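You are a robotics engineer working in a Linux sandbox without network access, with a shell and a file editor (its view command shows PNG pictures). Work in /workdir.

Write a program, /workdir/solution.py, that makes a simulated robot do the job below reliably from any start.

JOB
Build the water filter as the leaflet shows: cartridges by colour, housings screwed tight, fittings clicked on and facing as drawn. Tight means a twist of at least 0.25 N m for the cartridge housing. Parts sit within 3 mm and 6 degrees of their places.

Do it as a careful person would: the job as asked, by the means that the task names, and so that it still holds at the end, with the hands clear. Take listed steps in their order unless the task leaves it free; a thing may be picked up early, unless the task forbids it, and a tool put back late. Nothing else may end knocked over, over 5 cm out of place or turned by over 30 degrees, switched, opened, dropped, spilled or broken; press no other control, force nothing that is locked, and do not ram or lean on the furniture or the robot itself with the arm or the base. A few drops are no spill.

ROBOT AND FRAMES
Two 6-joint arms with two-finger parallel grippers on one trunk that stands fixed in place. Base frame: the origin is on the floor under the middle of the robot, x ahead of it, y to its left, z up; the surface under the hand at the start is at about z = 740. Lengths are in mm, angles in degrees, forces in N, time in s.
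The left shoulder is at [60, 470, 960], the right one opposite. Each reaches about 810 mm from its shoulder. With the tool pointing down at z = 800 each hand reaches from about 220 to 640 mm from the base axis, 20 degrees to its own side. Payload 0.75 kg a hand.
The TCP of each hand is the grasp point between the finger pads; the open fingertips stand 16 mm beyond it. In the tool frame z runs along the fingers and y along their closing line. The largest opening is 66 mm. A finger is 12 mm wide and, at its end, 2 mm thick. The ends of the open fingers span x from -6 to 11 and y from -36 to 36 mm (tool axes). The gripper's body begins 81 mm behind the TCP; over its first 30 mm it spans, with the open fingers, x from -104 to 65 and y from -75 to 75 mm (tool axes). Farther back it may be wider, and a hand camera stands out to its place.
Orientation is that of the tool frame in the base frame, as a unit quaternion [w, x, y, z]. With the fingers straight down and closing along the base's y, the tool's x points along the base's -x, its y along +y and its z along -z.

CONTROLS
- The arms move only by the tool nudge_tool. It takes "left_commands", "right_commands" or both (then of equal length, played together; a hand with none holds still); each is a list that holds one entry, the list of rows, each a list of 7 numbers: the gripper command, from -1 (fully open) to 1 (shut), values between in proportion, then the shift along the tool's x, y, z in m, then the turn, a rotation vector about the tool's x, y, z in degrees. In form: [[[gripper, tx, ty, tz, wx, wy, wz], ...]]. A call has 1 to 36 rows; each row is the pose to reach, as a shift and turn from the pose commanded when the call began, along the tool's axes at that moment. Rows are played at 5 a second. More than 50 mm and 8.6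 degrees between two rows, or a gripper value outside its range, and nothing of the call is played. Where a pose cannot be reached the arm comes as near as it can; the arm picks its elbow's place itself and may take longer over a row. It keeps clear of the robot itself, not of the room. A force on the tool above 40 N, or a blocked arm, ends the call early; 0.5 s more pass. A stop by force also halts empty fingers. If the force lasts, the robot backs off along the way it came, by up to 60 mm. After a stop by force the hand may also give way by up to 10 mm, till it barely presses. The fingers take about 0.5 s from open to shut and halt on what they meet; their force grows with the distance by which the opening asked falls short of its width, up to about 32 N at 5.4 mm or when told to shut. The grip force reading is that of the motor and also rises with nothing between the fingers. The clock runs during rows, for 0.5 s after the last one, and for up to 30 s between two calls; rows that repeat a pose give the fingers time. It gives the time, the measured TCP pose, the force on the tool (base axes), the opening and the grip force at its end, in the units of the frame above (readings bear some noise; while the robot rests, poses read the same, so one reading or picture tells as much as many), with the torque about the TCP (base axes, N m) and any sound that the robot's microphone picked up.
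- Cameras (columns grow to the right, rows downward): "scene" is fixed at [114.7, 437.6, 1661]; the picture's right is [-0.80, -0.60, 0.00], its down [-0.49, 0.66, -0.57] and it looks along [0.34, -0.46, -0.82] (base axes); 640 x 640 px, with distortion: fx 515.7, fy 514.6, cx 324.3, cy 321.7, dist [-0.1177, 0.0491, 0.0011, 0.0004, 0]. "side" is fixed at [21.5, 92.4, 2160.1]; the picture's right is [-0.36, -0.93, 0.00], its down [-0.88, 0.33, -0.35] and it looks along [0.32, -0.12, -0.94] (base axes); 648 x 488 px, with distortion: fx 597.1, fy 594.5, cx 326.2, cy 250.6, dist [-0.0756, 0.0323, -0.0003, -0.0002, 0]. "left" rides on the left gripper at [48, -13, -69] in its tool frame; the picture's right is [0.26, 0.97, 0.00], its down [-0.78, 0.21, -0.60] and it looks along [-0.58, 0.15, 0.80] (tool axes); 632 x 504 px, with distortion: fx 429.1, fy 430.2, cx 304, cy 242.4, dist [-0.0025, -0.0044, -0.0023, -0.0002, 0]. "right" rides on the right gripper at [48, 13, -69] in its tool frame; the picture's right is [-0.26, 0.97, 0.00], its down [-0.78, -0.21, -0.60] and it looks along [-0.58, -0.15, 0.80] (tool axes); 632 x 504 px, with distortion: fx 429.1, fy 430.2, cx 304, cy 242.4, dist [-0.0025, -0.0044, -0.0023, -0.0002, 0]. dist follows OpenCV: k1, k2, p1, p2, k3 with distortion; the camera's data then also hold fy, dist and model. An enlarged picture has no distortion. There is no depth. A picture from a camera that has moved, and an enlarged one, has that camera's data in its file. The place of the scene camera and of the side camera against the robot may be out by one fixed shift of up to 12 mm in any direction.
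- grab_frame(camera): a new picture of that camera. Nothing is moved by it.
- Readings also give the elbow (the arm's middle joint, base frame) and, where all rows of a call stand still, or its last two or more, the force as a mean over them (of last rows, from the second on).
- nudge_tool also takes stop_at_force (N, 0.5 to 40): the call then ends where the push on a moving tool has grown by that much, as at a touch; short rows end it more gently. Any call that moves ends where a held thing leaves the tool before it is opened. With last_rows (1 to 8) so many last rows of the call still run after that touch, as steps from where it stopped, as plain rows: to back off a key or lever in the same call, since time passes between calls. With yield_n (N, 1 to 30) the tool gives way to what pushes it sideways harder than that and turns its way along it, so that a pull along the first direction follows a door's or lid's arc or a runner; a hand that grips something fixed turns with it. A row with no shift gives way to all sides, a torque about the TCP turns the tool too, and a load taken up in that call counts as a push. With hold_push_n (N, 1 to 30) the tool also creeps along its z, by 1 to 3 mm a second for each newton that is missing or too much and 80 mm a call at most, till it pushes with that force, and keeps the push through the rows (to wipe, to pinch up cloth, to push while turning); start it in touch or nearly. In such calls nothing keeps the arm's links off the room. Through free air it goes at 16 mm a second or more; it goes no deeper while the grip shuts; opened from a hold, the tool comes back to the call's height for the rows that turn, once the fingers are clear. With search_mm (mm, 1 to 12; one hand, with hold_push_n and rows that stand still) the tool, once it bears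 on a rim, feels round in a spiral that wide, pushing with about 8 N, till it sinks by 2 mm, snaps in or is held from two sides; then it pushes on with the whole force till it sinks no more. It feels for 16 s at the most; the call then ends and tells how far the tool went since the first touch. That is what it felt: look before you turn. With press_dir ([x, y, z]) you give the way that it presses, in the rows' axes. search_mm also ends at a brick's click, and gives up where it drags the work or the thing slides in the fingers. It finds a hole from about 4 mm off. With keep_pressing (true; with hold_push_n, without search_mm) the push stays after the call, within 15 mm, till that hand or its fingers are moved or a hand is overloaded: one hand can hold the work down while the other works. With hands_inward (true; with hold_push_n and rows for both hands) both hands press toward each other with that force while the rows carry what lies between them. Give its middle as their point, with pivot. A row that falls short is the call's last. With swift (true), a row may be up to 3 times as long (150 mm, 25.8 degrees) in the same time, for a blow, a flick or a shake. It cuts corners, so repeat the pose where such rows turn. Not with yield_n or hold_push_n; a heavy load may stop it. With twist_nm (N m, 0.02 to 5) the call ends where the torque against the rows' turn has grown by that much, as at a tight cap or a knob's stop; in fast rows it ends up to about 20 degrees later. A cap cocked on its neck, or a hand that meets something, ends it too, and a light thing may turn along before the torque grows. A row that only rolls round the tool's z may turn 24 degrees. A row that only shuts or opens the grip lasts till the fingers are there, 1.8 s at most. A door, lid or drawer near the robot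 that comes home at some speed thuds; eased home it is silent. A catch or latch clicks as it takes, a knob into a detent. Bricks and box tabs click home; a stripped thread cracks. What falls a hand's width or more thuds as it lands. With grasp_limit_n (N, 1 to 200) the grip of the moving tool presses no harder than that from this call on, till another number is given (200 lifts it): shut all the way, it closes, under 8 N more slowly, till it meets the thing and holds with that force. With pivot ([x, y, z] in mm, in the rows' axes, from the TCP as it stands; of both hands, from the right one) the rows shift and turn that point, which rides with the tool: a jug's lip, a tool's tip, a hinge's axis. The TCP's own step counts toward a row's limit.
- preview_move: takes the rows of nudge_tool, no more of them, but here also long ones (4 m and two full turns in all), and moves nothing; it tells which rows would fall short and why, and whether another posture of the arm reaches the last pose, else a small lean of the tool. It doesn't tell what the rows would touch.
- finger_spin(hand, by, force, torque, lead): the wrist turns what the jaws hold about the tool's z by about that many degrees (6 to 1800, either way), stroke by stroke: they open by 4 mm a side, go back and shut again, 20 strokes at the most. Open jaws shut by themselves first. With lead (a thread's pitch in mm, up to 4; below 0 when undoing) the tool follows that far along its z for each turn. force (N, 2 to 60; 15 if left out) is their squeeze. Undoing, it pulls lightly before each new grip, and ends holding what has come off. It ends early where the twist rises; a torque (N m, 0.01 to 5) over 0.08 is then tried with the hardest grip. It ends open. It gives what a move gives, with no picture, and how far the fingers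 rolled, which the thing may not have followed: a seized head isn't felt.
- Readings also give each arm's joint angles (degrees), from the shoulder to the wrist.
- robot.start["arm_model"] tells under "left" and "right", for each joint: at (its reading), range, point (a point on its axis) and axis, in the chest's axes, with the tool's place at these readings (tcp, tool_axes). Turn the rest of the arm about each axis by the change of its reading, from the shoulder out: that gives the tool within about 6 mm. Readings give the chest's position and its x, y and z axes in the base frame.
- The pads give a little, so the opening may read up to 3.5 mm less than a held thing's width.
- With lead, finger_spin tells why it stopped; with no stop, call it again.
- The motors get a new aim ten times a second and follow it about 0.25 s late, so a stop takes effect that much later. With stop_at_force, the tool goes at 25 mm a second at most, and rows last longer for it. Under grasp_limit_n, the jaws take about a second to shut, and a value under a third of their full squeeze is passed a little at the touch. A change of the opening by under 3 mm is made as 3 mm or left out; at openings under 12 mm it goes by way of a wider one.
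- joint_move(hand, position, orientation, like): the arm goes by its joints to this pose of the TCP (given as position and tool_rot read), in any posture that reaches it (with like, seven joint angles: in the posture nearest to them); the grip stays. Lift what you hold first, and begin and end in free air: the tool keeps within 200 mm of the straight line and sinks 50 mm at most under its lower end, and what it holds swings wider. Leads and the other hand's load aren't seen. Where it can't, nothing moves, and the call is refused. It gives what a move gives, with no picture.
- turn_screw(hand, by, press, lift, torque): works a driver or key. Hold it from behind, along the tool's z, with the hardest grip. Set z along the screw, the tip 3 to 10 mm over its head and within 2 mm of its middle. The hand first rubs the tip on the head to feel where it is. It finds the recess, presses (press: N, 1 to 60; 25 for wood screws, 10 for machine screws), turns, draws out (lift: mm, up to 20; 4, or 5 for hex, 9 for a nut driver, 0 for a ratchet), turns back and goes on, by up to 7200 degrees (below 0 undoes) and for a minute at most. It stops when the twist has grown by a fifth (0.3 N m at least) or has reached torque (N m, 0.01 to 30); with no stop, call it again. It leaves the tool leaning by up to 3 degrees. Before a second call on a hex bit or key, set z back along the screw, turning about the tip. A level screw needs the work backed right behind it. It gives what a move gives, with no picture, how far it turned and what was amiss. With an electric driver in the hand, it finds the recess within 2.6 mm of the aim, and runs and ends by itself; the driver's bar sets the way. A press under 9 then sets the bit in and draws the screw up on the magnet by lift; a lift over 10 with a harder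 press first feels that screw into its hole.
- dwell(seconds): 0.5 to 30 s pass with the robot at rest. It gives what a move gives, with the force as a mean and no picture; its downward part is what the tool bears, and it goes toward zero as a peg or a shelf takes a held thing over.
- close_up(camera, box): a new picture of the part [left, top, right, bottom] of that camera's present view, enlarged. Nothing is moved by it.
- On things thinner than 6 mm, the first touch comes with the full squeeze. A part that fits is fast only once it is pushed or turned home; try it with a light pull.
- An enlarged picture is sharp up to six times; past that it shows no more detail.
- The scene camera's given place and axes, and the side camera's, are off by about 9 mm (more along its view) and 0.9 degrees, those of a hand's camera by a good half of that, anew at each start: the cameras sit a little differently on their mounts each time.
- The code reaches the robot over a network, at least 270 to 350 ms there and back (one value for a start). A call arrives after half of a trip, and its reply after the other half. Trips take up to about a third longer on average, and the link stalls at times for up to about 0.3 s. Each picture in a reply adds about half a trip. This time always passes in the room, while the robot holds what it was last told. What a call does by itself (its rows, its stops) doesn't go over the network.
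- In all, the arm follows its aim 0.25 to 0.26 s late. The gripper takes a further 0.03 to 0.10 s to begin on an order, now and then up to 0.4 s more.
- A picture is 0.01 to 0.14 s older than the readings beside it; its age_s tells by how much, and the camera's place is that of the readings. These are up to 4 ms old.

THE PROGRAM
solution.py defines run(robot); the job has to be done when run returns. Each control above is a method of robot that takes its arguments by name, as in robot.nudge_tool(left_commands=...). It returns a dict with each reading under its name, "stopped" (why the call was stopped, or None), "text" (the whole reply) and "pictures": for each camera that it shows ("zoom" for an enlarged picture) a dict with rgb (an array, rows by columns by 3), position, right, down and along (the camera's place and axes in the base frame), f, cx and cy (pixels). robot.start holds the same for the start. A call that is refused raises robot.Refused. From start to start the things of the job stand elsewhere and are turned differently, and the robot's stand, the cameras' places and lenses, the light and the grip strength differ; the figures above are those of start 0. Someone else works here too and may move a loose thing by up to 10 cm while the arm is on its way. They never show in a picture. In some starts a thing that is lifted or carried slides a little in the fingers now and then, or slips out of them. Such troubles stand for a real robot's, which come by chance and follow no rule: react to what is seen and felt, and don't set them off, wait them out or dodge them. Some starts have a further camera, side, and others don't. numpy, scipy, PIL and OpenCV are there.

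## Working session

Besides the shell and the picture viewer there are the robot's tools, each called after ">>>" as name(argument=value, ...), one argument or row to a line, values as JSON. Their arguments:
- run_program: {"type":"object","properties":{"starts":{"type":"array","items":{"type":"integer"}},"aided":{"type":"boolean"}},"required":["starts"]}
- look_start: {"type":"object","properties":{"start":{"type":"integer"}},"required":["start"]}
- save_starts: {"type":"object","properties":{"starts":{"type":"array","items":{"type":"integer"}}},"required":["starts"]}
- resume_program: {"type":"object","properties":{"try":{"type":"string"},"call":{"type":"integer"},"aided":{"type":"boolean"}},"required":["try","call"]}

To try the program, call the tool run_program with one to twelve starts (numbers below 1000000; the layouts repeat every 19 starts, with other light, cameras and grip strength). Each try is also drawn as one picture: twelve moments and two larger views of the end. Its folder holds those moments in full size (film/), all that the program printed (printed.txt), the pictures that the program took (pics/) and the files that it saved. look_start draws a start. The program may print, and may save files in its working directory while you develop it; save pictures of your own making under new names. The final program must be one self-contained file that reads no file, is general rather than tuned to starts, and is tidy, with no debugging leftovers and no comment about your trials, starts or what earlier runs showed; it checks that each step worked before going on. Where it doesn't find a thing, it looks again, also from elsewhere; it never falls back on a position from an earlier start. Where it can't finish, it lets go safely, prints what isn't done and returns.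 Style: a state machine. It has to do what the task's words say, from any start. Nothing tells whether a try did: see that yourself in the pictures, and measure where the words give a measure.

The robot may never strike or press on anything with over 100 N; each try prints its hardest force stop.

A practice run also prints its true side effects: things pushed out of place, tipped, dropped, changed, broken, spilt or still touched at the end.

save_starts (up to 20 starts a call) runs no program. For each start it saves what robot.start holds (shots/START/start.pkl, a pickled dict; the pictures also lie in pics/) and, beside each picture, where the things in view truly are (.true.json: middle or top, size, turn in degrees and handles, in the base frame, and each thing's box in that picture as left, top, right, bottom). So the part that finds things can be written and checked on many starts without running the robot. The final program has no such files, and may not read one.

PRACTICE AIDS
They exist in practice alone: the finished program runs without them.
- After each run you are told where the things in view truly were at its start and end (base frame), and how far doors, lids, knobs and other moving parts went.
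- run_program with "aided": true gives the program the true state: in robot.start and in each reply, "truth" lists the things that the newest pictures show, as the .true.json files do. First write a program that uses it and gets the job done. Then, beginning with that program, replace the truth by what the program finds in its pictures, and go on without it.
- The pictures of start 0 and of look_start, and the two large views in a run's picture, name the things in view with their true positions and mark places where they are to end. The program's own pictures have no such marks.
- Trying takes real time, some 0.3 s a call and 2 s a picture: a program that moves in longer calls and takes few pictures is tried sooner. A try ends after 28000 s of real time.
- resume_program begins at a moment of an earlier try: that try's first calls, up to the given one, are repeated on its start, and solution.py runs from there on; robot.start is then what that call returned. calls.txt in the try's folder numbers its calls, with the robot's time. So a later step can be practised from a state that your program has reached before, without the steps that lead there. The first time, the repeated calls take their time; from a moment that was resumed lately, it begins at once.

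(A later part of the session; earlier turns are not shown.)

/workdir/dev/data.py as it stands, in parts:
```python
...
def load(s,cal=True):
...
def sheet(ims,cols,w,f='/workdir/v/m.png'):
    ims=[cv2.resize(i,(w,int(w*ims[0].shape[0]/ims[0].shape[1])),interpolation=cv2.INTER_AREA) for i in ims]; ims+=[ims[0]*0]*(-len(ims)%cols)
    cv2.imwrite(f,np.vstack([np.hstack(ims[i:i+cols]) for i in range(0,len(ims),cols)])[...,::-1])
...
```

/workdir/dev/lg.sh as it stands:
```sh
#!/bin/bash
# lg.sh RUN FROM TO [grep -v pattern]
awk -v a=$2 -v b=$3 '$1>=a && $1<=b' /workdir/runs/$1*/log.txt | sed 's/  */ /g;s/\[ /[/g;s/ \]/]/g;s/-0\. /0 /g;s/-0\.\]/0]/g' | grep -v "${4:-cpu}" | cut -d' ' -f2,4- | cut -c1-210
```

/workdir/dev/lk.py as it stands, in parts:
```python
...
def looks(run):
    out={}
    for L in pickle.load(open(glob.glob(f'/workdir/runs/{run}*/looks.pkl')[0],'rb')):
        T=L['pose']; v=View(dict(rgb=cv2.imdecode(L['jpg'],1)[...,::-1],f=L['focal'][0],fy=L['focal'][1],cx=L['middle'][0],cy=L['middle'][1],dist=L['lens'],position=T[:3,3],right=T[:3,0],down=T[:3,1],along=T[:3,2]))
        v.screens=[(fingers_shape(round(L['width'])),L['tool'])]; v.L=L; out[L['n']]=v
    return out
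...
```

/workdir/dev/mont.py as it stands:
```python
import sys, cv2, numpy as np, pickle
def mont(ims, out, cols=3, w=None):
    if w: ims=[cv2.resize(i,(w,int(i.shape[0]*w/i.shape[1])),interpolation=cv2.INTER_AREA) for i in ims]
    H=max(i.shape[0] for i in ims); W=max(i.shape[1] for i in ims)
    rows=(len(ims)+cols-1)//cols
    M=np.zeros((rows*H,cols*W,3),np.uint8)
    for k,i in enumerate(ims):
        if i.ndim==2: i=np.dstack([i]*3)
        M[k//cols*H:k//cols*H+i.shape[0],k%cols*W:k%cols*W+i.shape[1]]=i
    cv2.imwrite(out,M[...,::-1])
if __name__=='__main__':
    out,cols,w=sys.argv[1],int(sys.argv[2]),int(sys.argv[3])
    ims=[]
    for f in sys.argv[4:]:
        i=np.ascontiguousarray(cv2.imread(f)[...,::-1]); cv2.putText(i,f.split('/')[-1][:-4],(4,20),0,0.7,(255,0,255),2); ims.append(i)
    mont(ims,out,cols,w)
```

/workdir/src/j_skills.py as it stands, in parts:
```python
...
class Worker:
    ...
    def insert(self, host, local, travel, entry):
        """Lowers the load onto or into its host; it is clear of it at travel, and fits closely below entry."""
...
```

View /workdir/v/m.png

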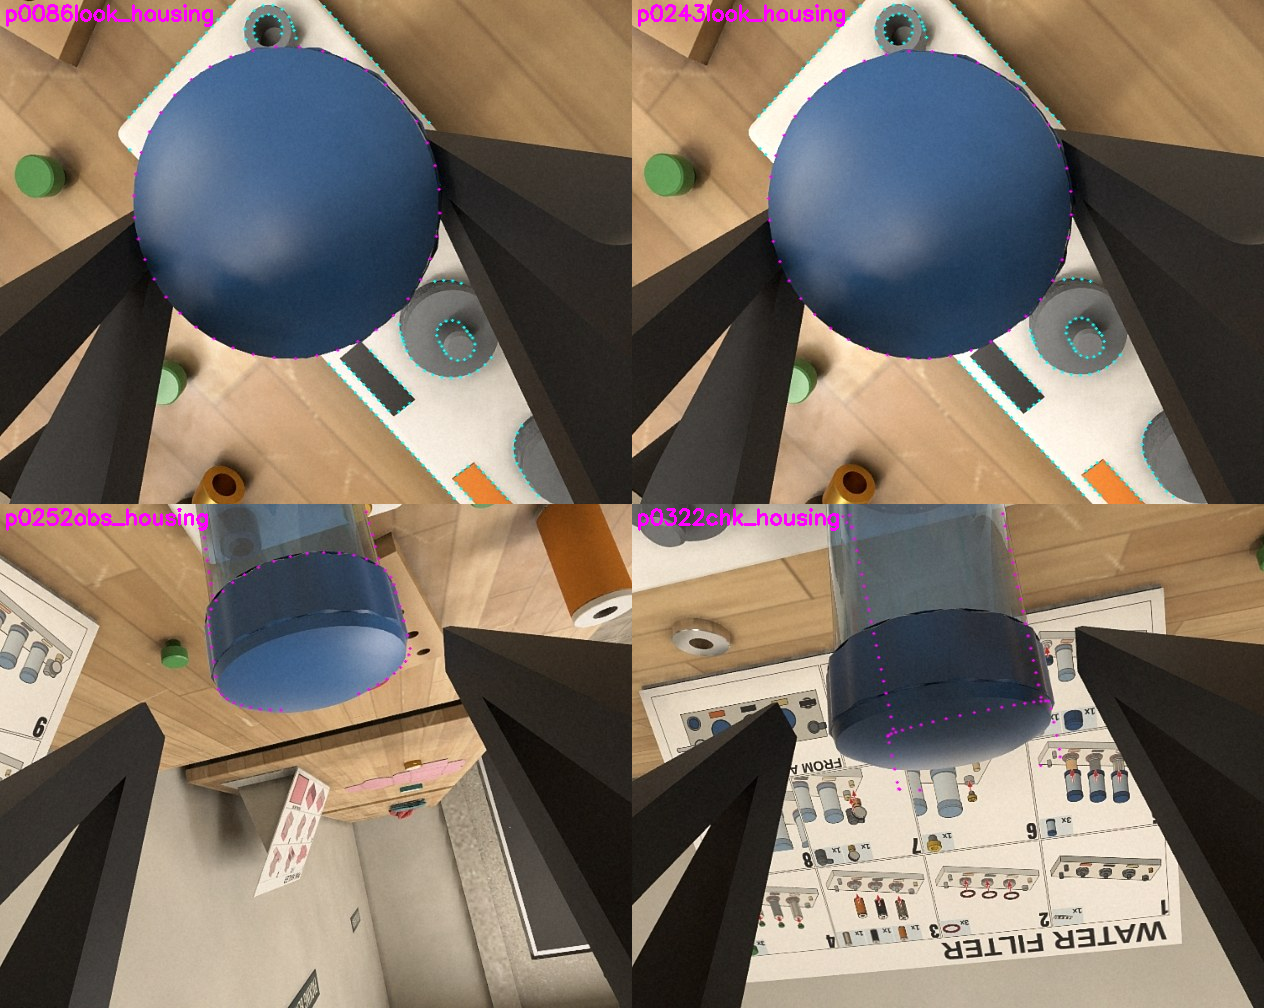

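```bash
cd /workdir && dev/lg.sh 034_start37 69 400 "cpu\|jaws\|bring\|left \[\|right \[" | cut -c1-170 | head -70; echo; dev/lg.sh 034_start46 69 400 "cpu\|jaws\|bring\|left \[\|right \[\|host" | cut -c1-170 | head -90; grep found runs/034_start{37,46}/log.txt | grep -o "('faucet.*"; head -c 600 runs/034_start34/calls.txt
```

```text
69 found [('base', [478.0, 10.0, 770.0]), ('leaflet', [782.0, -42.0, 873.0]), ('rack', [502.0, 328.0, 751.0]), ('seal', [524.0, 397.0, 767.0]), ('seal', [526.0, 328.0, 76
69 TRANSFER collar right from [359. -446. 746.] tilt 0 lean 0 w 35.6 -> SEAT [525. -137. 770.] tilt 0 lean 0 cost 0.3
73 observe collar q0.58 s1.00 n3 [-1.2 0.5 -2. 0.1 0.1 0.]
75 !! stopped in row 6 (right hand): the force on the tool passed its limit at 52 N (the readings are from after the stop); the commanded pose is now the measured one
75 MISHAP pick stopped in row 6 (right hand): the force on the tool passed its limit at 52 N (the readings are from after the stop); the commanded pose is now the measure
75 RECOVER
78 TRANSFER collar right from [428. -226. 744.] tilt 0 lean 5 w 35.6 -> SEAT [525. -137. 770.] tilt 0 lean 5 cost 0.5
81 observe collar q0.67 s1.00 n3 [-0.2 0.2 -0.2 -0.2 0.7 -110.]
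88 load collar q0.70 s0.88 n1 [0.1 0.2 0.2 0.7 -0.1 0] w 34.3
91 load collar q0.69 s0.88 n28 [0. 0 -0.1 1.1 0.4 0] w 34.3
91 host base q0.82 s0.13 n1 [-0.7 -1.1 0.5 0.1 0 0.2]
91 rel [-1.6 -0.3 46. 0.5 1. -0.4]
93 load collar q0.65 s0.88 n28 [0. 0. 0.1 0.4 0.2 0.] w 34.3
93 host base q0.84 s0.10 n1 [-0.1 -0.4 0.3 0.1 -0.1 0.2]
93 rel [-0.5 -0.9 29.7 0.8 0.5 0.1]
95 lower 21.5 F0.0 [0.5 -0.4 22.2 -0.1 0.1 0.1] F [-0.7 -0.7 4.] w 34.3
96 lower 16.0 F0.0 [1. 0.8 21.1 0.1 0 0.1] F [-1.2 -0.1 7.1] w 34.0
98 load collar q0.67 s0.90 n28 [-1.5 -1.6 -1.1 -10.7 6.8 -0.4] w 34.0
98 host base q0.82 s0.10 n1 [0 -0.3 -0.1 0.1 -0.1 0.2]
98 rel [-3.3 -1. 28. -4.6 2.4 0.3]
102 lower 22.8 F0.0 [0.2 0.9 23.8 0.2 0 -0.1] F [0. 1.2 2.2] w 34.0
103 lower 17.3 F0.0 [1.1 1.2 21.5 0.4 -0.3 -0.2] F [2. 1.7 8.9] w 34.0
105 load collar q0.68 s0.88 n28 [-0.9 -1.1 -0.6 -10.5 6.4 -0.2] w 34.0
105 host base q0.87 s0.12 n1 [-0.3 -0.3 -0.1 0.1 -0.1 0.2]
105 rel [-0.6 -1.1 31.1 -3.7 3.5 0.1]
108 lower 22.0 F0.0 [-0.6 -0.3 22.7 0 0 -0.2] F [1.2 1.4 1.5] w 34.0
109 lower 16.5 F0.0 [-0.3 0.7 18.6 0. -0.1 0.4] F [-7.5 -3.5 2.6] w 34.0
110 lower 11.0 F0.0 [0.1 -0.2 11. -0.1 0 0] F [0.2 0.9 2.1] w 34.0
111 lower 5.5 F0.0 [-0.4 0.1 6.1 -0.1 0 0] F [0.2 0.9 3.1] w 34.0
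112 lower 0.0 F0.0 [-0.4 0.3 -0.2 0.1 0.1 0.] F [1. 1.7 2.4] w 34.0
113 lower -2.0 F0.0 [0 0 -1.2 0.2 0.1 -0.2] F [0.6 1.4 4.] w 34.0
117 host base q0.77 s0.20 n1 [0.3 0 -0.3 0.1 -0.1 0]
117 check collar q0.78 s0.62 [0.2 0.3 -3.4 0.3 -0.4 0]
117 MISHAP check the collar does not sit right
117 RECOVER
120 TRANSFER collar right from [526. -137. 771.] tilt 1 lean 5 w 35.6 -> SEAT [525. -137. 770.] tilt 0 lean 5 cost 1.6
123 observe collar q0.66 s0.53 n3 [-0.7 -1.5 -0.6 0.1 -0.2 -0.1]
131 load collar q0.71 s0.90 n28 [0.7 1.4 3.2 -0.2 2.1 0.] w 34.0
133 load collar q0.72 s0.90 n1 [-0.1 -0.1 0 -0.2 0.4 0.] w 34.0
133 host base q0.83 s0.12 n1 [0.1 -0.8 0.3 0. 0 0.2]
133 rel [0.3 1.8 47.7 0 0.5 -0.1]
137 load collar q0.73 s0.90 n1 [-0.1 0. -0.1 0.4 0.1 0.] w 34.0
137 host base q0.91 s0.08 n1 [0.1 -0.3 0. 0. 0 0.1]
137 rel [-0.1 -0.3 29.7 0.5 0.2 -0.1]
140 lower 20.6 F0.0 [-0.8 -0.5 18.5 -0.2 0.2 0.1] F [-2.5 -1.5 0.3] w 34.0
141 lower 15.1 F0.0 [-1. -0.6 13.7 -0.3 0.4 0.] F [-2.6 -1.3 2.5] w 34.0
142 lower 9.6 F0.0 [-0.9 -0.7 10.5 -0.1 0.1 0.] F [3.4 1.8 1.9] w 34.0
143 lower 4.1 F0.0 [-0.2 0.3 4.6 0.1 0.2 0.1] F [-5.3 -3.5 3.] w 34.0
144 lower -1.4 F0.0 [-0.5 -0.2 -0.3 0.1 0.1 0.1] F [0.2 0.2 6.9] w 34.0
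145 lower -2.0 F0.0 [0 -0.1 -0.4 -0.1 0.1 0.2] F [-4.4 -4. 7.5] w 34.0
149 host base q0.84 s0.15 n1 [0.4 0 0. 0.1 -0.1 0.1]
149 check collar q0.86 s0.54 [0. -0.2 -3.2 0.7 -1. 0.1]
149 MISHAP check the collar does not sit right
149 RECOVER
152 TRANSFER collar right from [525. -137. 771.] tilt 1 lean 1 w 35.6 -> SEAT [525. -137. 770.] tilt 0 lean 0 cost 1.6
155 observe collar q0.71 s0.53 n1 [-0.6 -0.6 0 0.1 -0.2 -0.1]
163 load collar q0.76 s0.94 n1 [-0.1 0.2 1.9 -1.6 2.2 0] w 34.7
165 load collar q0.72 s0.94 n1 [0. 0. 0. 0.1 -0.1 0] w 34.7
165 host base q0.74 s0.12 n1 [-0.2 -0.3 0.1 0.1 0 0.1]
165 rel [-0.1 -1.3 49.2 0 -0.1 -0.2]
169 load collar q0.68 s0.92 n28 [0.1 0.2 0.4 0.8 0.1 0.] w 34.7
169 host base q0.72 s0.09 n1 [-0.2 -0.1 -0.1 0 0. 0]
169 rel [1.3 -0.8 29.4 0.8 0.8 0.2]
171 lower 20.1 F0.0 [0.4 0.9 22.2 0. 0 -0.3] F [1.7 0.5 6.6] w 34.7
172 lower 14.6 F0.0 [0.9 1.4 20.7 0.2 -0.3 -0.2] F [0.4 -0.3 8.3] w 34.7
174 load collar q0.67 s0.96 n28 [-1.8 -1.8 -1.4 -10.1 6.2 -0.5] w 34.7
174 host base q0.82 s0.10 n1 [-0.1 -0.1 0.2 0.1 -0.1 0.3]
174 rel [-0.6 0.2 33.8 -2.8 2. -0.3]
177 lower 22.9 F0.0 [1.6 2.4 26.9 0.1 -0.3 -0.1] F [-3.8 -2.7 1.3] w 34.7
179 load collar q0.64 s0.94 n28 [-1.6 -1.8 -3.4 -8.4 5.2 -0.6] w 34.7

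69 found [('base', [489.0, -3.0, 770.0]), ('leaflet', [789.0, -30.0, 877.0]), ('rack', [511.0, 328.0, 752.0]), ('seal', [534.0, 329.0, 766.0]), ('seal', [537.0, 260.0, 76
69 TRANSFER collar right from [353. -436. 743.] tilt 0 lean 0 w 35.6 -> SEAT [518. -155. 770.] tilt 0 lean 0 cost 0.4
73 observe collar q0.66 s1.00 n3 [0.8 -0.7 0. 0 -0.2 170.]
78 load collar q0.76 s0.89 n28 [0.2 0.1 1.6 0.5 0.1 0.] w 33.8
80 load collar q0.76 s0.86 n1 [0.5 0.5 0.8 0.2 1.4 0.] w 33.8
80 rel [0.2 0.2 49.4 0.2 1.3 0.2]
82 load collar q0.65 s0.88 n28 [0 -0.2 0 1.3 0.8 0.] w 33.8
82 rel [0.2 -0.7 28.9 -0.5 -0.1 -0.3]
83 lower 23.4 F0.0 [0.4 -0.2 22.8 0. 0.1 -0.3] F [-0.6 0.6 1.3] w 33.8
84 lower 17.9 F0.0 [0.1 0.2 21.9 0.1 0.1 0] F [0.8 0.6 6.] w 33.8
86 load collar q0.76 s0.86 n1 [0 0 0. -0.1 0.4 0.] w 33.8
86 rel [2.5 1.8 34.6 0. 0.1 0.1]
89 lower 22.0 F0.0 [0.3 0.2 22.2 0 0. -0.1] F [0.2 1.3 3.1] w 33.8
90 lower 16.5 F0.0 [0.6 0.6 21.5 0.1 -0.1 -0.1] F [-1.7 -0.1 9.7] w 33.8
92 load collar q0.64 s0.87 n28 [0. 0 0.6 -1. 1.7 0.] w 33.8
92 rel [1.1 0.3 32. 0.3 2.4 -0.2]
95 lower 22.8 F0.0 [0.2 1. 24.8 -0.1 -0.1 -0.3] F [-6.2 -4. 1.3] w 33.8
96 lower 17.3 F0.0 [0.1 0.8 21.8 0.1 -0.1 -0.3] F [1.5 2.4 9.9] w 33.8
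98 load collar q0.66 s0.86 n28 [-2.2 -1.9 -3.8 -0.7 2.3 0.] w 33.8
98 rel [-1. -0.1 31.8 -0.1 1.2 -0.6]
100 lower 22.2 F0.0 [1.2 -0.7 22.6 0. 0.1 0] F [-7. -5. 0.6] w 33.8
101 lower 16.7 F0.0 [2.3 -0.3 22.1 0. -0.5 0.3] F [2.9 1.2 15.3] w 33.8
103 load collar q0.65 s0.90 n28 [-0.1 -0.1 0.1 -0.5 0.5 0.] w 33.8
103 rel [1. 2.3 33. 0 0.1 0.1]
105 lower 20.3 F0.0 [1.5 0.3 22.5 -0.1 0.1 0.1] F [-6.3 -4.8 3.] w 33.8
106 lower 14.8 F0.0 [2.7 1. 21.7 0.1 -0.6 0] F [0.7 -0.6 13.6] w 33.8
108 load collar q0.71 s0.90 n28 [-0.3 -0.2 0. -1.1 2. 0] w 33.8
108 rel [-0.5 0.4 31.6 -0.7 1.1 0.1]
110 lower 22.8 F0.0 [-0.7 0.5 22.1 0. 0 0.2] F [-0.3 0.1 1.9] w 33.8
111 lower 17.3 F0.0 [-0.4 0.1 21.4 0 -0.1 0.2] F [-5.1 -2.8 9.3] w 33.8
113 load collar q0.70 s0.94 n28 [-0.2 -0.7 -0.4 -12.3 7.4 -1.4] w 33.8
113 rel [1.1 -0.1 30.3 -0.6 0.2 0.2]
115 lower 21.6 F0.0 [-0.9 -0.9 22.5 0 0.2 -0.1] F [-6. -5.3 4.6] w 33.8
116 lower 16.1 F0.0 [0.3 1.5 21.7 0. -0.3 0.2] F [-6.5 -4.9 7.9] w 33.8
118 load collar q0.70 s0.90 n1 [0.1 0. 0.1 0.3 0.2 0.] w 33.8
118 rel [-0.8 0 31.2 0.3 0.1 0.2]
120 lower 22.4 F0.0 [0.1 0.7 22.8 0. -0.1 0.3] F [1.4 2.1 5.] w 33.8
121 lower 16.9 F0.0 [0.6 1. 22.3 0.2 -0.3 0.1] F [-7.1 -3.5 9.8] w 33.8
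123 load collar q0.72 s0.89 n1 [-0.1 -0.2 0.3 -1.6 0.5 0.] w 33.8
123 rel [-1.1 -0.9 29.7 -1.8 0.7 -0.4]
125 lower 20.4 F0.0 [-0.6 0 21.2 -0.2 0.2 -0.2] F [0.2 0.1 1.8] w 33.8
126 lower 14.9 F0.0 [0 -0.3 16. -0.2 0.2 -0.2] F [0.1 -0.3 2.8] w 33.8
127 lower 9.4 F0.0 [0.7 -0.5 10.7 -0.2 0.1 -0.2] F [0.8 0.1 3.8] w 33.8
128 lower 3.9 F0.0 [0.6 -0.3 5. -0.1 0.1 -0.1] F [0.6 1.8 2.7] w 33.8
129 lower -1.6 F0.0 [0.3 -0.3 -0.1 -0.1 0. -0.2] F [2.1 0.6 6.2] w 33.8
130 lower -2.0 F0.0 [0.3 -0.3 -0.2 -0.1 0 -0.2] F [-0.2 -1.7 7.4] w 33.8
134 check collar q0.87 s0.53 [-0.7 -0.4 -3.5 0.5 -0.9 0.]
134 MISHAP check the collar does not sit right
134 RECOVER
137 TRANSFER collar right from [517. -156. 771.] tilt 1 lean 1 w 35.6 -> SEAT [518. -155. 770.] tilt 0 lean 0 cost 1.2
141 observe collar q0.76 s0.54 n1 [-0.5 0.8 0.7 0 0. 0]
146 load collar q0.78 s0.92 n1 [0.7 0.6 1.6 0. -0.4 0] w 34.6
148 load collar q0.71 s0.92 n1 [-0.4 0 -0.4 -0.2 0.8 0] w 34.6
148 rel [0.7 -0.9 47. -0.3 1. 0.5]
150 load collar q0.71 s0.92 n1 [0. 0. -0.1 0. 0 0] w 34.6
150 rel [-0.2 -1. 30.6 -0.1 0.1 0.2]
152 lower 21.8 F0.0 [-0.3 0.1 21.3 0. -0.1 -0.1] F [0.6 -0.1 2.6] w 34.6
153 lower 16.3 F0.0 [-0.7 0.5 16.8 -0.1 0.1 0] F [-7.2 -5.9 1.] w 34.6
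154 lower 10.8 F0.0 [-1.1 -0.1 11.9 -0.1 0.1 0.] F [0.8 1.1 2.2] w 34.6
155 lower 5.3 F0.0 [-0.8 0.3 6. 0 0.2 0] F [-3. -0.9 1.8] w 34.6
156 lower -0.2 F0.0 [-0.4 -0.1 -0.4 0 0.2 -0.1] F [0.6 0.7 1.9] w 34.6
157 lower -2.0 F0.0 [-0.4 0.1 -1.2 0. 0.1 -0.1] F [0.3 1.1 5.4] w 34.6
161 check collar q0.87 s0.54 [-0.4 0.3 -2.1 -1.7 -1.8 99.6]
161 TRANSFER collar right from [358. 59. 744.] tilt 1 lean 15 w 35.6 -> SEAT [458. -155. 770.] tilt 0 lean 15 cost 0.7
164 observe collar q0.79 s1.00 n1 [-0.3 0.4 1. 0.1 0.2 0.]
169 load collar q0.68 s0.86 n28 [0.1 0.7 -1.6 -0.3 1.4 0.] w 34.6
172 load collar q0.70 s0.87 n28 [0.1 0.7 0.9 -0.2 -0.5 0.] w 34.6
172 rel [-0.3 0.8 50.8 0. 0.2 0.4]
174 load collar q0.66 s0.87 n28 [0. -0.3 -0.3 -1.1 -0.1 0.] w 34.6
174 rel [-1.6 0.1 30.1 -1.4 -0.1 0.2]
176 lower 21.9 F0.0 [-0.4 0.4 22.4 0 0.1 0.1] F [-7.1 -5.4 1.9] w 34.6
177 lower 16.4 F0.0 [-0.4 -0.5 15.8 0 0.1 0.2] F [0.2 0.3 1.7] w 34.6
178 lower 10.9 F0.0 [-0.1 -0.9 10.4 0 0.2 0.] F [-1.3 0.2 1.5] w 34.6
179 lower 5.4 F0.0 [0.2 -0.5 4.7 0. 0.1 -0.1] F [0.6 1. 1.9] w 34.6
180 lower -0.1 F0.0 [0.2 -0.3 -1. 0. 0.1 -0.2] F [1.3 0.4 2.5] w 34.6
181 lower -2.0 F0.0 [0.2 -0.1 -1.4 0.1 0.1 -0.2] F [0.6 -0.7 6.3] w 34.6
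185 check collar q0.94 s0.58 [-0.7 0 -2.2 0.2 0 0.]
185 SEARCH
194 find [('faucet', None)]
194 SEARCH
248 find [('faucet', None)]
248 MISHAP search the faucet is not found
248 RECOVER
249 SEARCH
304 find [('faucet', None)]
304 MISHAP search the faucet is not found
304 RECOVER
305 SEARCH
361 find [('faucet', None)]
361 MISHAP search the faucet is not found
('faucet', None), ('stand', [426.0, -346.0, 753.0]), ('collar', [359.0, -446.0, 746.0]), ('collar', [428.0, -226.0, 744.0])]
('faucet', None), ('stand', [382.0, -314.0, 754.0]), ('collar', [353.0, -436.0, 743.0]), ('collar', [358.0, 59.0, 744.0])]
1 4.1 s nudge_tool
2 7.0 s nudge_tool
3 12.1 s nudge_tool
4 12.4 s grab_frame
5 15.9 s nudge_tool
6 16.2 s grab_frame
7 18.9 s nudge_tool
8 19.2 s grab_frame
9 24.7 s nudge_tool
10 25.0 s grab_frame
11 27.9 s nudge_tool
12 28.2 s grab_frame
13 30.9 s nudge_tool
14 31.2 s grab_frame
15 35.1 s nudge_tool
16 35.4 s grab_frame
17 37.9 s nudge_tool
18 38.2 s grab_frame
19 41.1 s nudge_tool
20 46.2 s nudge_tool
21 46.5 s grab_frame
22 50.0 s nudge_tool
23 50.3 s grab_frame
24 53.0 s nudge_tool
25 53.3 s grab_frame
26 58.8 s nudge_tool
27 59.1 s grab_frame
28 62.0 s nudge_tool
29 62.4 s grab_frame
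30
```

```bash
cd /workdir && python3 dev/mont.py v/m.png 2 632 runs/034_start46/p0073obs_collar.jpg runs/034_start46/p0082look_collar.jpg runs/034_start46/p0134chk_collar.jpg runs/034_start37/p0073obs_collar.jpg; cat dev/fitparts.py | head -60; cat dev/core.py
```

```text
from core import *
CAL,O=pickle.load(open('dev/parts.pkl','rb'))
S=lambda:Shape(1.5)
def lying(p,head,xdir): a=about(2,head)[:,0]; x=unit(xdir-a*(a@xdir)); return pose(p,np.c_[x,np.cross(a,x),a])
M={
'plug':(dict(rs=6,hs=10,r=11.5,h=20,c=1),lambda g:S().lathe([(0,0),(g.rs-.6,0),(g.rs,.6),(g.rs,g.hs),(g.r,g.hs),(g.r,g.h-g.c),(g.r-g.c,g.h),(0,g.h)],'green'),pose([395,271,740])),
'strainer':(dict(rs=5.8,hs=13,r=10,h=22,c=.6,ri=5),lambda g:S().lathe([(0,0),(g.rs-.6,0),(g.rs,.6),(g.rs,g.hs),(g.r,g.hs),(g.r,g.h-g.c),(g.r-g.c,g.h),(g.ri,g.h),(g.ri,g.h-5)],'yellow',creases=(7,)),pose([307,203,740])),
'cap':(dict(r=14,h1=20,rt=11,h=23),lambda g:S().lathe([(0,0),(g.r,0),(g.r,g.h1),(g.rt,g.h),(0,g.h)],'blue',creases=(3,)),pose([358,-187,740])),
'collar':(dict(r=18,h=9,c=.6,ri=7.2),lambda g:S().lathe([(0,0),(g.r,0),(g.r,g.h-g.c),(g.r-g.c,g.h),(g.ri,g.h),(g.ri,g.h-5)],'chrome',creases=(4,)),pose([290,-268,740])),
'resin':(dict(r=18,rb=17.5,h=85,e=4,ri=6.6),lambda g:S().lathe([(0,0),(g.r,0),(g.r,g.e),(0,g.e)],'white').lathe([(g.rb,g.e),(g.rb,g.h-g.e)],'orange').lathe([(0,g.h-g.e),(g.r,g.h-g.e),(g.r,g.h-.6),(g.r-.6,g.h),(g.ri,g.h),(g.ri,g.h-4)],'white',creases=(4,)),pose([367,174,740])),
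'seal':(dict(r=28,ri=22,h=5),lambda g:S().lathe([(g.ri,1),(g.ri,0),(g.r,0),(g.r,g.h),(g.ri,g.h),(g.ri,0),(g.r,0)],'red',bore=g.ri),pose([547,267,764])),
'hl':(dict(r=28,ri=21.6,h1=15,rt=26,h2=93,r2=28,h3=108,h=113),lambda g:S().lathe([(g.ri,3),(g.ri,0),(g.r-.8,0),(g.r,.8),(g.r,g.h1),(0,g.h1)],'blue',creases=(1,)).lathe([(g.rt,g.h1),(g.rt,g.h2)],'glass').lathe([(0,g.h2),(g.r2,g.h2),(g.r2,g.h3),(16,g.h-1.5),(0,g.h)],'blue'),lying([604,-315,768],-92,Z)),
'stand':(dict(r=35,h=8,rp=6.5,hp=22),lambda g:S().lathe([(0,0),(g.r,0),(g.r,g.h),(g.rp,g.h),(g.rp,g.hp),(0,g.hp)],'grey',creases=(2,)),pose([458,-434,740])),
'gauge':(dict(r=12.5,ri=7.2,h1=19.5,rc=11,rd=6,h2=27.5,zc=46.3,R=20.5,y0=-8,y1=8,c=1.5),lambda g:S().lathe([(g.ri,3),(g.ri,0),(g.r-.5,0),(g.r,.5),(g.r,g.h1),(g.rc,g.h1),(g.rd,g.h2)],'brass',creases=(1,)).lathe([(0,g.y0),(g.R,g.y0),(g.R,g.y1-g.c),(g.R-g.c,g.y1),(0,g.y1)],'black',pose([0,0,g.zc],about(0,-90)),creases=(3,)),lying([262,-122,752.5],28,np.cross(Z,about(2,28)[:,0]))),
'elbow':(dict(r=15,ri=10.7,h1=39,rt=10.5,h=44,zn=32,rn=8,ln=28,rb=7,lb=30.5),lambda g:S().lathe([(g.ri,3),(g.ri,0),(g.r-.5,0),(g.r,.5),(g.r,g.h1),(g.rt,g.h),(0,g.h)],'grey',creases=(1,)).lathe([(g.rn,13),(g.rn,g.ln),(0,g.ln)],'grey',pose([0,0,g.zn],about(1,-90))).lathe([(g.rb,g.ln),(g.rb,g.lb),(0,g.lb)],'blue',pose([0,0,g.zn],about(1,-90))),lying([580,-40,755],4,np.array([0,1,.25]))),
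'faucet':(dict(r=15,ri=7.2,h1=29,h2=33,rt=5.5,x1=0,z1=92,x2=1.5,z2=103,x3=6,z3=112,x4=14,z4=118,x5=26,z5=121,x6=42,z6=121.5,x7=54,z7=119.5,x8=62,z8=114,x9=66,z9=106,x10=67,z10=97,z11=84),
  lambda g:S().lathe([(g.ri,3),(g.ri,0),(g.r-.5,0),(g.r,.5),(g.r,g.h1),(g.rt,g.h2)],'chrome',creases=(1,)).tube([(0,0,g.h2),(0,0,g.z1)]+[(getattr(g,f'x{i}'),0,getattr(g,f'z{i}')) for i in range(2,11)]+[(g.x10,0,g.z11)],g.rt,'chrome').lathe([(g.rt,-1),(g.rt,0),(0,0)],'chrome',pose([g.x10,0,g.z11],about(0,180))),lying([439.5,-538,755],-29,np.array([.48,.87,-.05]))@pose(R=about(0,0))),
}
ims=[]
for name in sys.argv[1:]:
    G,mk,T=M[name]; G=dict(G); keys=list(G); build=lambda G:mk(type('o',(),G)).finish(); G0=dict(G)
    V=[]
    for o in O:
        if o['n']==name and not (name=='hl' and len(V)==0 and o is [x for x in O if x['n']=='hl'][0]): v=View(o['p']); v.pose=v.p0=o['T']; V.append(v)
    sh=build(G)
    for reach in (6,4): T=fit_pose(V,sh,T,[.01]*6,reach=reach).pose
    for it,reach in enumerate([2.5,2.5,2,2,1.5,1.5,1,1,.7,.7,.5,.5]):
        sh=build(G); alt=[]
        for k in keys:
            for e in (.004,-.004):
                s2=build({**G,k:G[k]+e})
                if s2.rims.shape==sh.rims.shape and s2.limbs.shape==sh.limbs.shape: break
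            alt.append((s2,e))
        n=len(keys)+6+6*len(V); H=np.diag([.3]*len(keys)+[.1]*6+([8]*3+[60]*3)*len(V)); b=np.zeros(n); c=apply(T,sh.centre); q=[]
        b[:len(keys)]=.3*np.array([G0[k]-G[k] for k in keys])
        for i,v in enumerate(V):
            j=len(keys)+6+6*i; b[j:j+6]=-np.array([8]*3+[60]*3)*difference(v.pose,v.p0,apply(inverse(v.p0),c))
            o=Outline(v,sh,T); sc=v.scale(c); d,g=o.measure(int(max(3,reach*sc))); J=np.zeros((len(o),n)); eye=apply(inverse(T),v.eye)
            for k,(s2,e) in enumerate(alt):
                P=s2.edges(eye)[0]
                if len(P)==len(sh.edges(eye)[0]): J[:,k]=dot(v.pixels(apply(T,P[o.index]))-o.pixels,o.normals)/e
            J[:,len(keys):len(keys)+6]=J[:,j:j+6]=o.gradient(c); w=np.minimum(g/20,1)/(1+(d/(reach*sc/3))**2)/sc**2*4
            H+=J.T@(J*w[:,None]); b+=J.T@(w*d); q.append(np.mean(abs(d)<.25*sc))
        x=np.linalg.solve(H,b)
        for k,dx in zip(keys,x): G[k]+=dx
        T=moved(T,x[len(keys):len(keys)+6],c)
        for i,v in enumerate(V): j=len(keys)+6+6*i; v.pose=moved(v.pose,-x[j:j+6],c)
    print(name,{k:round(float(x),1) for k,x in G.items()},np.round(q,2),'\n   p',T[:3,3],'z',T[:3,2],'x',T[:3,0])
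    ims+=[draw(v,[(build(G),T)],r=1.5) for v in V[-2:]]
mont(ims,'v/a.png',8,250) if len(ims)>8 else mont(ims,'v/a.png',4,450)
import sys,glob,pickle,time,os
sys.path.insert(0,'/workdir/dev')
for _f in sorted(glob.glob('/workdir/src/*.py')): exec(compile(open(_f).read(),_f,'exec'))
from mont import mont
np.set_printoptions(precision=2,suppress=True,linewidth=200)
def draw(v,items,im=None,others=(),col=(255,0,255),r=1):
    im=v.rgb.copy() if im is None else im
    for sh,T in items:
        for u in Outline(v,sh,T,others).pixels: cv2.circle(im,(int(u[0]*16),int(u[1]*16)),int(16*r),col,-1,cv2.LINE_AA,4)
    return im
def readpose(r,h):
    w,x,y,z=r[h+'_tool_rot']; return pose(r[h+'_position'],Rotation.from_quat([x,y,z,w]).as_matrix())
def readq(r,h):
    q=np.delete(np.array(r[h+'_joint angles'],float),2); W=np.array([20,20,20,12,12,12.])
    J=jacobian(h,q)*W[:,None]; e=difference(forward(h,q),readpose(r,h))*W
    return q+np.linalg.solve(J.T@J+np.eye(6)*30**2,J.T@e)
```

View /workdir/v/m.png

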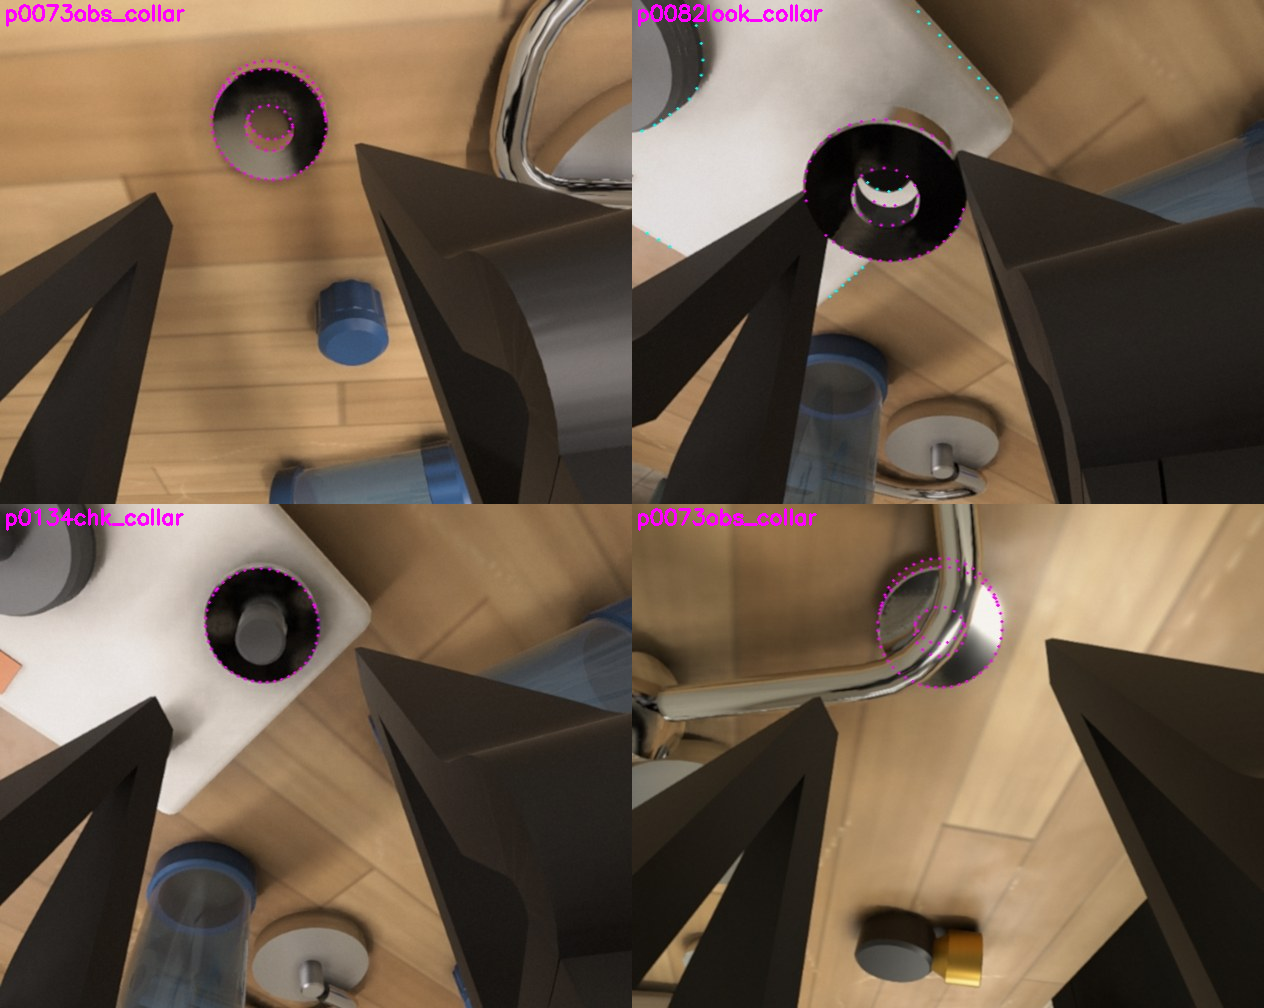

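```bash
cd /workdir && cat src/b_shapes.py
```

```text
# ---------------------------------------------------------------- colours

# A tint is log(red / green), log(blue / green) and log brightness, all against the wood of the table.
# A colour is a band between two tints: its ends, its half width and its range of brightness.
WOOD = np.array([0.21, -0.33, 4.9])
TINTS = {
    "any": (0, 0, 0, 0.1, 9, -9, 9),
    "pale": (-0.15, 0.16, 0, -0.04, 0.1, -0.7, 9),
    "wood": (-0.07, 0.07, 0.04, -0.09, 0.09, -0.7, 0.5),
    "dark": (0, 0, 0, 0.1, 9, -9, -0.5),
    "red": (0.5, 0.22, 1.6, 0.25, 0.27, -9, 9),
    "green": (-0.48, -0.02, -0.6, -0.5, 0.22, -9, 9),
    "blue": (-0.38, 0.52, -1.0, 1.0, 0.16, -9, 9),
    "yellow": (-0.12, -0.33, 0.08, -1.3, 0.16, -0.9, 9),
    "brass": (0.0, -0.3, 0.15, -1.0, 0.17, -9, 9),
    "orange": (0.25, -0.35, 0.45, -1.0, 0.17, -9, 9),
    "white": (-0.23, 0.33, -0.15, 0.22, 0.1, 0.1, 9),
    "grey": (-0.23, 0.33, -0.16, 0.25, 0.1, -1.3, 0.25),
    "black": (-0.2, 0.3, 0.0, 0.03, 0.13, -9, -0.5),
    "glass": (-0.2, 0.26, -0.5, 0.6, 0.1, -1.2, 0.3),
    "chrome": (-0.22, 0.32, -0.09, 0.14, 0.08, -1.3, 9),
}
COLOURS = list(TINTS)
BANDS = np.array(list(TINTS.values()), np.float32)


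def tint(rgb):
    red, green, blue = np.moveaxis(np.log(rgb + np.float32(6)), -1, 0)
    return np.stack([red - green, blue - green, (red + green + blue) / 3], -1)


def likeness(tints, colour):
    """How well tints match a colour, given by its number: from 0 to 1."""
    u0, v0, u1, v1, width, low, high = np.moveaxis(BANDS[colour], -1, 0)
    u, v, level = tints[..., 0] - u0, tints[..., 1] - v0, tints[..., 2]
    du, dv = u1 - u0, v1 - v0
    t = np.clip((u * du + v * dv) / (du * du + dv * dv), 0, 1)
    off = ((u - t * du) ** 2 + (v - t * dv) ** 2) / width ** 2
    return np.clip(np.minimum(level - low, high - level) * 4 + 0.5, 0, 1) / (1 + off ** 3)


# ---------------------------------------------------------------- shapes

class Cylinder:
    """A solid or hollow cylinder along the z of its frame."""

    def __init__(self, frame, radius, low, high, bore=0.0):
        self.into = inverse(frame @ pose(Z * (low + high) / 2))
        self.radius, self.half, self.bore = radius, (high - low) / 2, bore
        self.points = self.surface(9.0)

    def distance(self, points):
        p = apply(self.into, points)
        out = np.hypot(p[..., 0], p[..., 1])
        a, b = np.maximum(out - self.radius, self.bore - out if self.bore else -99), abs(p[..., 2]) - self.half
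        return np.hypot(np.maximum(a, 0), np.maximum(b, 0)) + np.minimum(np.maximum(a, b), 0)

    def crossing(self, points, eye, grow):
        """At which share of the way from each point to the eye the solid ends; 0 if it is not in the way."""
        p = apply(self.into, points)
        d = apply(self.into, eye) - p + 1e-7
        a, b = dot(d[:, :2], d[:, :2]), dot(p[:, :2], d[:, :2])
        square = b * b - a * (dot(p[:, :2], p[:, :2]) - (self.radius + grow) ** 2)
        root = np.sqrt(np.maximum(square, 0))
        ends = (np.array([[-1], [1]]) * (self.half + grow) - p[:, 2]) / d[:, 2]
        enter = np.maximum(np.maximum((-b - root) / a, ends.min(0)), 0)
        leave = np.minimum(np.minimum((-b + root) / a, ends.max(0)), 1)
        hit = (square > 0) & (enter < leave)
        if self.bore:
            widest = np.maximum(*(norm(p[:, :2] + d[:, :2] * t[:, None]) for t in (enter, leave)))
            hit &= widest > self.bore - grow
        return leave * hit

    def surface(self, spacing, depth=0.0):
        count = max(6, int(2 * np.pi * self.radius / spacing))
        ring = about(2, np.arange(count) * 360 / count)[..., 0] * (self.radius - depth)
        half = max(self.half - depth / 2, 0)
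        points = [ring + Z * z for z in np.linspace(-half, half, int(2 * half / spacing) + 2)]
        if not self.bore:
            points += [ring[::2] * 0.55 + Z * z for z in (-half, half)]
        return apply(inverse(self.into), np.vstack(points))


class Hull:
    """The convex hull of some corners."""

    def __init__(self, corners):
        self.corners = np.array(corners, float)
        self.planes = np.unique(ConvexHull(self.corners).equations.round(5), axis=0)
        self.points = self.surface(9.0)

    @classmethod
    def box(cls, xs, ys, zs):
        return cls([(x, y, z) for x in xs for y in ys for z in zs])

    def distance(self, points):
        return (points @ self.planes[:, :3].T + self.planes[:, 3]).max(-1)

    def crossing(self, points, eye, grow):
        height = points @ self.planes[:, :3].T + self.planes[:, 3] - grow
        rate = (eye - points) @ self.planes[:, :3].T + 1e-7
        enter = np.where(rate < 0, -height / rate, 0).max(1)
        leave = np.where(rate > 0, -height / rate, 1).min(1)
        return leave * (np.maximum(enter, 0) < np.minimum(leave, 1))

    def surface(self, spacing):
        points = []
        for i, a in enumerate(self.corners):
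            for b in self.corners[:i]:
                points.append(np.linspace(a, b, int(norm(a - b) / spacing) + 2))
        points = np.vstack(points)
        points = points[self.distance(points) > -0.5]
        order = np.argsort(norm(points[:, None] - self.corners).min(1), kind="stable")
        first = np.unique(np.floor(points[order] / spacing), axis=0, return_index=True)[1]
        return points[order][first]


class Shape:
    """A rigid thing: edges and coloured marks by which it is seen, and solids that hide and collide."""

    def __init__(self, spacing=3.0, solids=()):
        self.spacing = spacing
        self.solids, self._rims, self._limbs, self._marks = list(solids), [], [], []

    def _count(self, length, least):
        return max(least, int(length / self.spacing))

    def mark(self, points, colour):
        """Points on or just under the surface that show a colour."""
        self._marks.append(np.c_[points, np.full(len(points), COLOURS.index(colour))])
        return self

    def rim(self, points, along, faces, outward, colour, crease, convex=True):
        """Edge points between two faces; a crease shows even where it is no outline."""
        columns = [points, along, *faces, outward, [COLOURS.index(colour), crease, convex]]
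        self._rims.append(np.stack([np.broadcast_to(c, points.shape) for c in columns], 1))

    def limb(self, a, b, radii, colour, least=1, facing=np.zeros(3)):
        """The two outlines of a cone from a to b, where they face the given way."""
        length = norm(b - a)
        count = self._count(length, least)
        t = (np.arange(count)[:, None] + 0.5) / count
        slope = (radii[0] - radii[1]) / np.hypot(length, radii[0] - radii[1])
        for side in (1, -1):
            data = np.hstack([radii[0] + t * (radii[1] - radii[0]), t * 0 + slope, t * 0 + side])
            columns = [a + t * (b - a), unit(b - a), facing, data, [COLOURS.index(colour)] * 3]
            self._limbs.append(np.stack([np.broadcast_to(c, data.shape) for c in columns], 1))

    def lathe(self, profile, colour, frame=np.eye(4), creases=(), bore=0.0):
        """A turned body; the profile is (radius, height) from below, round the outside, to above."""
        profile = np.array(profile, float)
        steps = np.diff(profile, axis=0)
        normals = unit(np.c_[steps[:, 1], -steps[:, 0]])
        axis = frame[:3, 2]
        for i, (radius, height) in enumerate(profile[1:-1], 1):
            count = self._count(2 * np.pi * round(radius), 14)
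            out = about(2, 5 + np.arange(count) * 360 / count)[..., 0] @ frame[:3, :3].T
            faces = [out * n[0] + axis * n[1] for n in normals[i - 1:i + 1]]
            convex = steps[i - 1, 0] * steps[i, 1] > steps[i - 1, 1] * steps[i, 0]
            self.rim(apply(frame, Z * height) + out * radius, np.cross(axis, out), faces,
                     faces[0] + faces[1], colour, i in creases, convex)
        for a, b in zip(profile, profile[1:]):
            if b[1] - a[1] > 1.6:
                self.limb(apply(frame, Z * a[1]), apply(frame, Z * b[1]), (a[0], b[0]), colour)
                self.solids.append(Cylinder(frame, (a[0] + b[0]) / 2, a[1], b[1], bore))
                self.mark(self.solids[-1].surface(self.spacing * 2, 2.8), colour)
        return self

    def tube(self, path, radius, colour):
        path = np.array(path, float)
        for a, b in zip(path, path[1:]):
            self.limb(a, b, (radius, radius), colour)
            self.solids.append(Cylinder(pose(a, align(Z, b - a)), radius, 0, norm(b - a)))
            self.mark(np.linspace(a, b, int(norm(b - a) / 1.5)), colour)
        return self

    def patch(self, corners, colour):
        """A flat marking, its corners anticlockwise."""
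        corners = np.array(corners, float)
        up = unit(np.cross(corners[1] - corners[0], corners[2] - corners[1]))
        for a, b in zip(corners, np.roll(corners, -1, 0)):
            count = self._count(norm(b - a), 3)
            points = a + (np.arange(count)[:, None] + 1) / (count + 1) * (b - a)
            self.rim(points, unit(b - a), (up, up), np.cross(unit(b - a), up), colour, True)
            self.mark(points + 5 * np.cross(up, unit(b - a)), colour)
        return self

    def block(self, xs, ys, zs, colour):
        """A box with the four edges of its top."""
        corners = np.array([(xs[i], ys[j], zs[1]) for i, j in ((0, 0), (1, 0), (1, 1), (0, 1))], float)
        for a, b in zip(corners, np.roll(corners, -1, 0)):
            out = np.cross(unit(b - a), Z)
            points = np.linspace(a, b, self._count(norm(b - a), 3) + 2)[1:-1]
            self.rim(points, unit(b - a), (Z, out), Z + out, colour, True)
        self.solids.append(Hull.box(xs, ys, zs))
        return self

    def finish(self):
        self.rims = np.concatenate(self._rims or [np.zeros((0, 6, 3))]).transpose(1, 0, 2)
        self.limbs = np.concatenate(self._limbs or [np.zeros((0, 5, 3))]).transpose(1, 0, 2)
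        self.marks = np.concatenate(self._marks or [np.zeros((0, 4))])
        self.cloud = np.vstack([solid.points for solid in self.solids])
        self.centre = (self.cloud.min(0) + self.cloud.max(0)) / 2
        self.size = norm(self.cloud - self.centre).max()
        return self

    def distance(self, points):
        return np.min([solid.distance(points) for solid in self.solids], 0)

    def crossing(self, points, eye, grow):
        return np.max([solid.crossing(points, eye, grow) for solid in self.solids], 0)

    def hides(self, points, eye, grow):
        return self.crossing(points, eye, grow) > 0

    def edges(self, eye):
        """All edge samples: place, tangent, outward, colour, and whether the eye sees them."""
        points, along, first, second, outward, flags = self.rims
        front = [dot(eye - points, face) > 0 for face in (first, second)]
        shown = ((front[0] != front[1]) & (flags[:, 2] > 0)) | (front[0] & front[1] & (flags[:, 1] > 0))
        middle, axis, facing, data, colour = self.limbs
        radius, slope, side = data.T[..., None]
        level = dot(eye - middle, axis)[:, None]
        toward = eye - middle - axis * level
        flat = np.sqrt(1 - slope ** 2)
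        cosine = (radius - slope * level / flat) / (norm(toward)[:, None] + 1e-9)
        sine = np.sqrt(np.maximum(1 - cosine ** 2, 0))
        out = unit(toward) * cosine + np.cross(axis, unit(toward)) * sine * side
        points = np.vstack([points, middle + out * radius])
        shown = np.r_[shown, (sine[:, 0] > 0) & (dot(out, facing) >= 0)]
        shown[shown] = ~self.hides(points[shown], eye, -0.4)
        return (points, np.vstack([along, axis * flat - out * slope]),
                np.vstack([outward, out * flat + axis * slope]),
                np.r_[flags[:, 0], colour[:, 0]].astype(int), shown)
```

```bash
cd /workdir && cat > /tmp/q.py <<'E'
import sys; sys.path.insert(0,'/workdir/dev')
from lk import *
from data import crop,sheet
CAL,O=pickle.load(open('/workdir/dev/parts.pkl','rb'))
ims=[]
for o in O:
    if o['n'] in('collar','cap'): ims.append(o['p']['rgb'])
print(len(ims),[o['n'] for o in O])
L=looks('034_start34'); v=L[322]; ims.append(cv2.resize(v.rgb[105:165,30:105],(632,504),interpolation=cv2.INTER_CUBIC))
ims.append(cv2.resize(v.rgb[70:290,180:450],(632,504),interpolation=cv2.INTER_CUBIC))
sheet(ims,4,400)
E
python3 /tmp/q.py
```

```text
8 ['gauge', 'gauge', 'gauge', 'gauge', 'cap', 'cap', 'cap', 'cap', 'elbow', 'elbow', 'elbow', 'faucet', 'faucet', 'faucet', 'faucet', 'stand', 'stand', 'stand', 'stand', 'collar', 'collar', 'collar', 'collar', 'hl', 'hl', 'hl', 'hl', 'hs', 'hs', 'hs', 'hs', 'plug', 'plug', 'plug', 'plug', 'strainer', 'strainer', 'strainer', 'strainer', 'resin', 'resin', 'resin', 'resin', 'sed', 'sed', 'sed', 'sed', 'seal', 'seal', 'seal', 'seal', 'elbow', 'elbow', 'elbow', 'gauge', 'gauge', 'gauge', 'gauge', 'hand', 'finger', 'hand', 'finger', 'hand', 'finger', 'hand', 'finger', 'open', 'open', 'open', 'open', 'open', 'open',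 'open', 'open', 'open', 'open', 'open', 'open']
```

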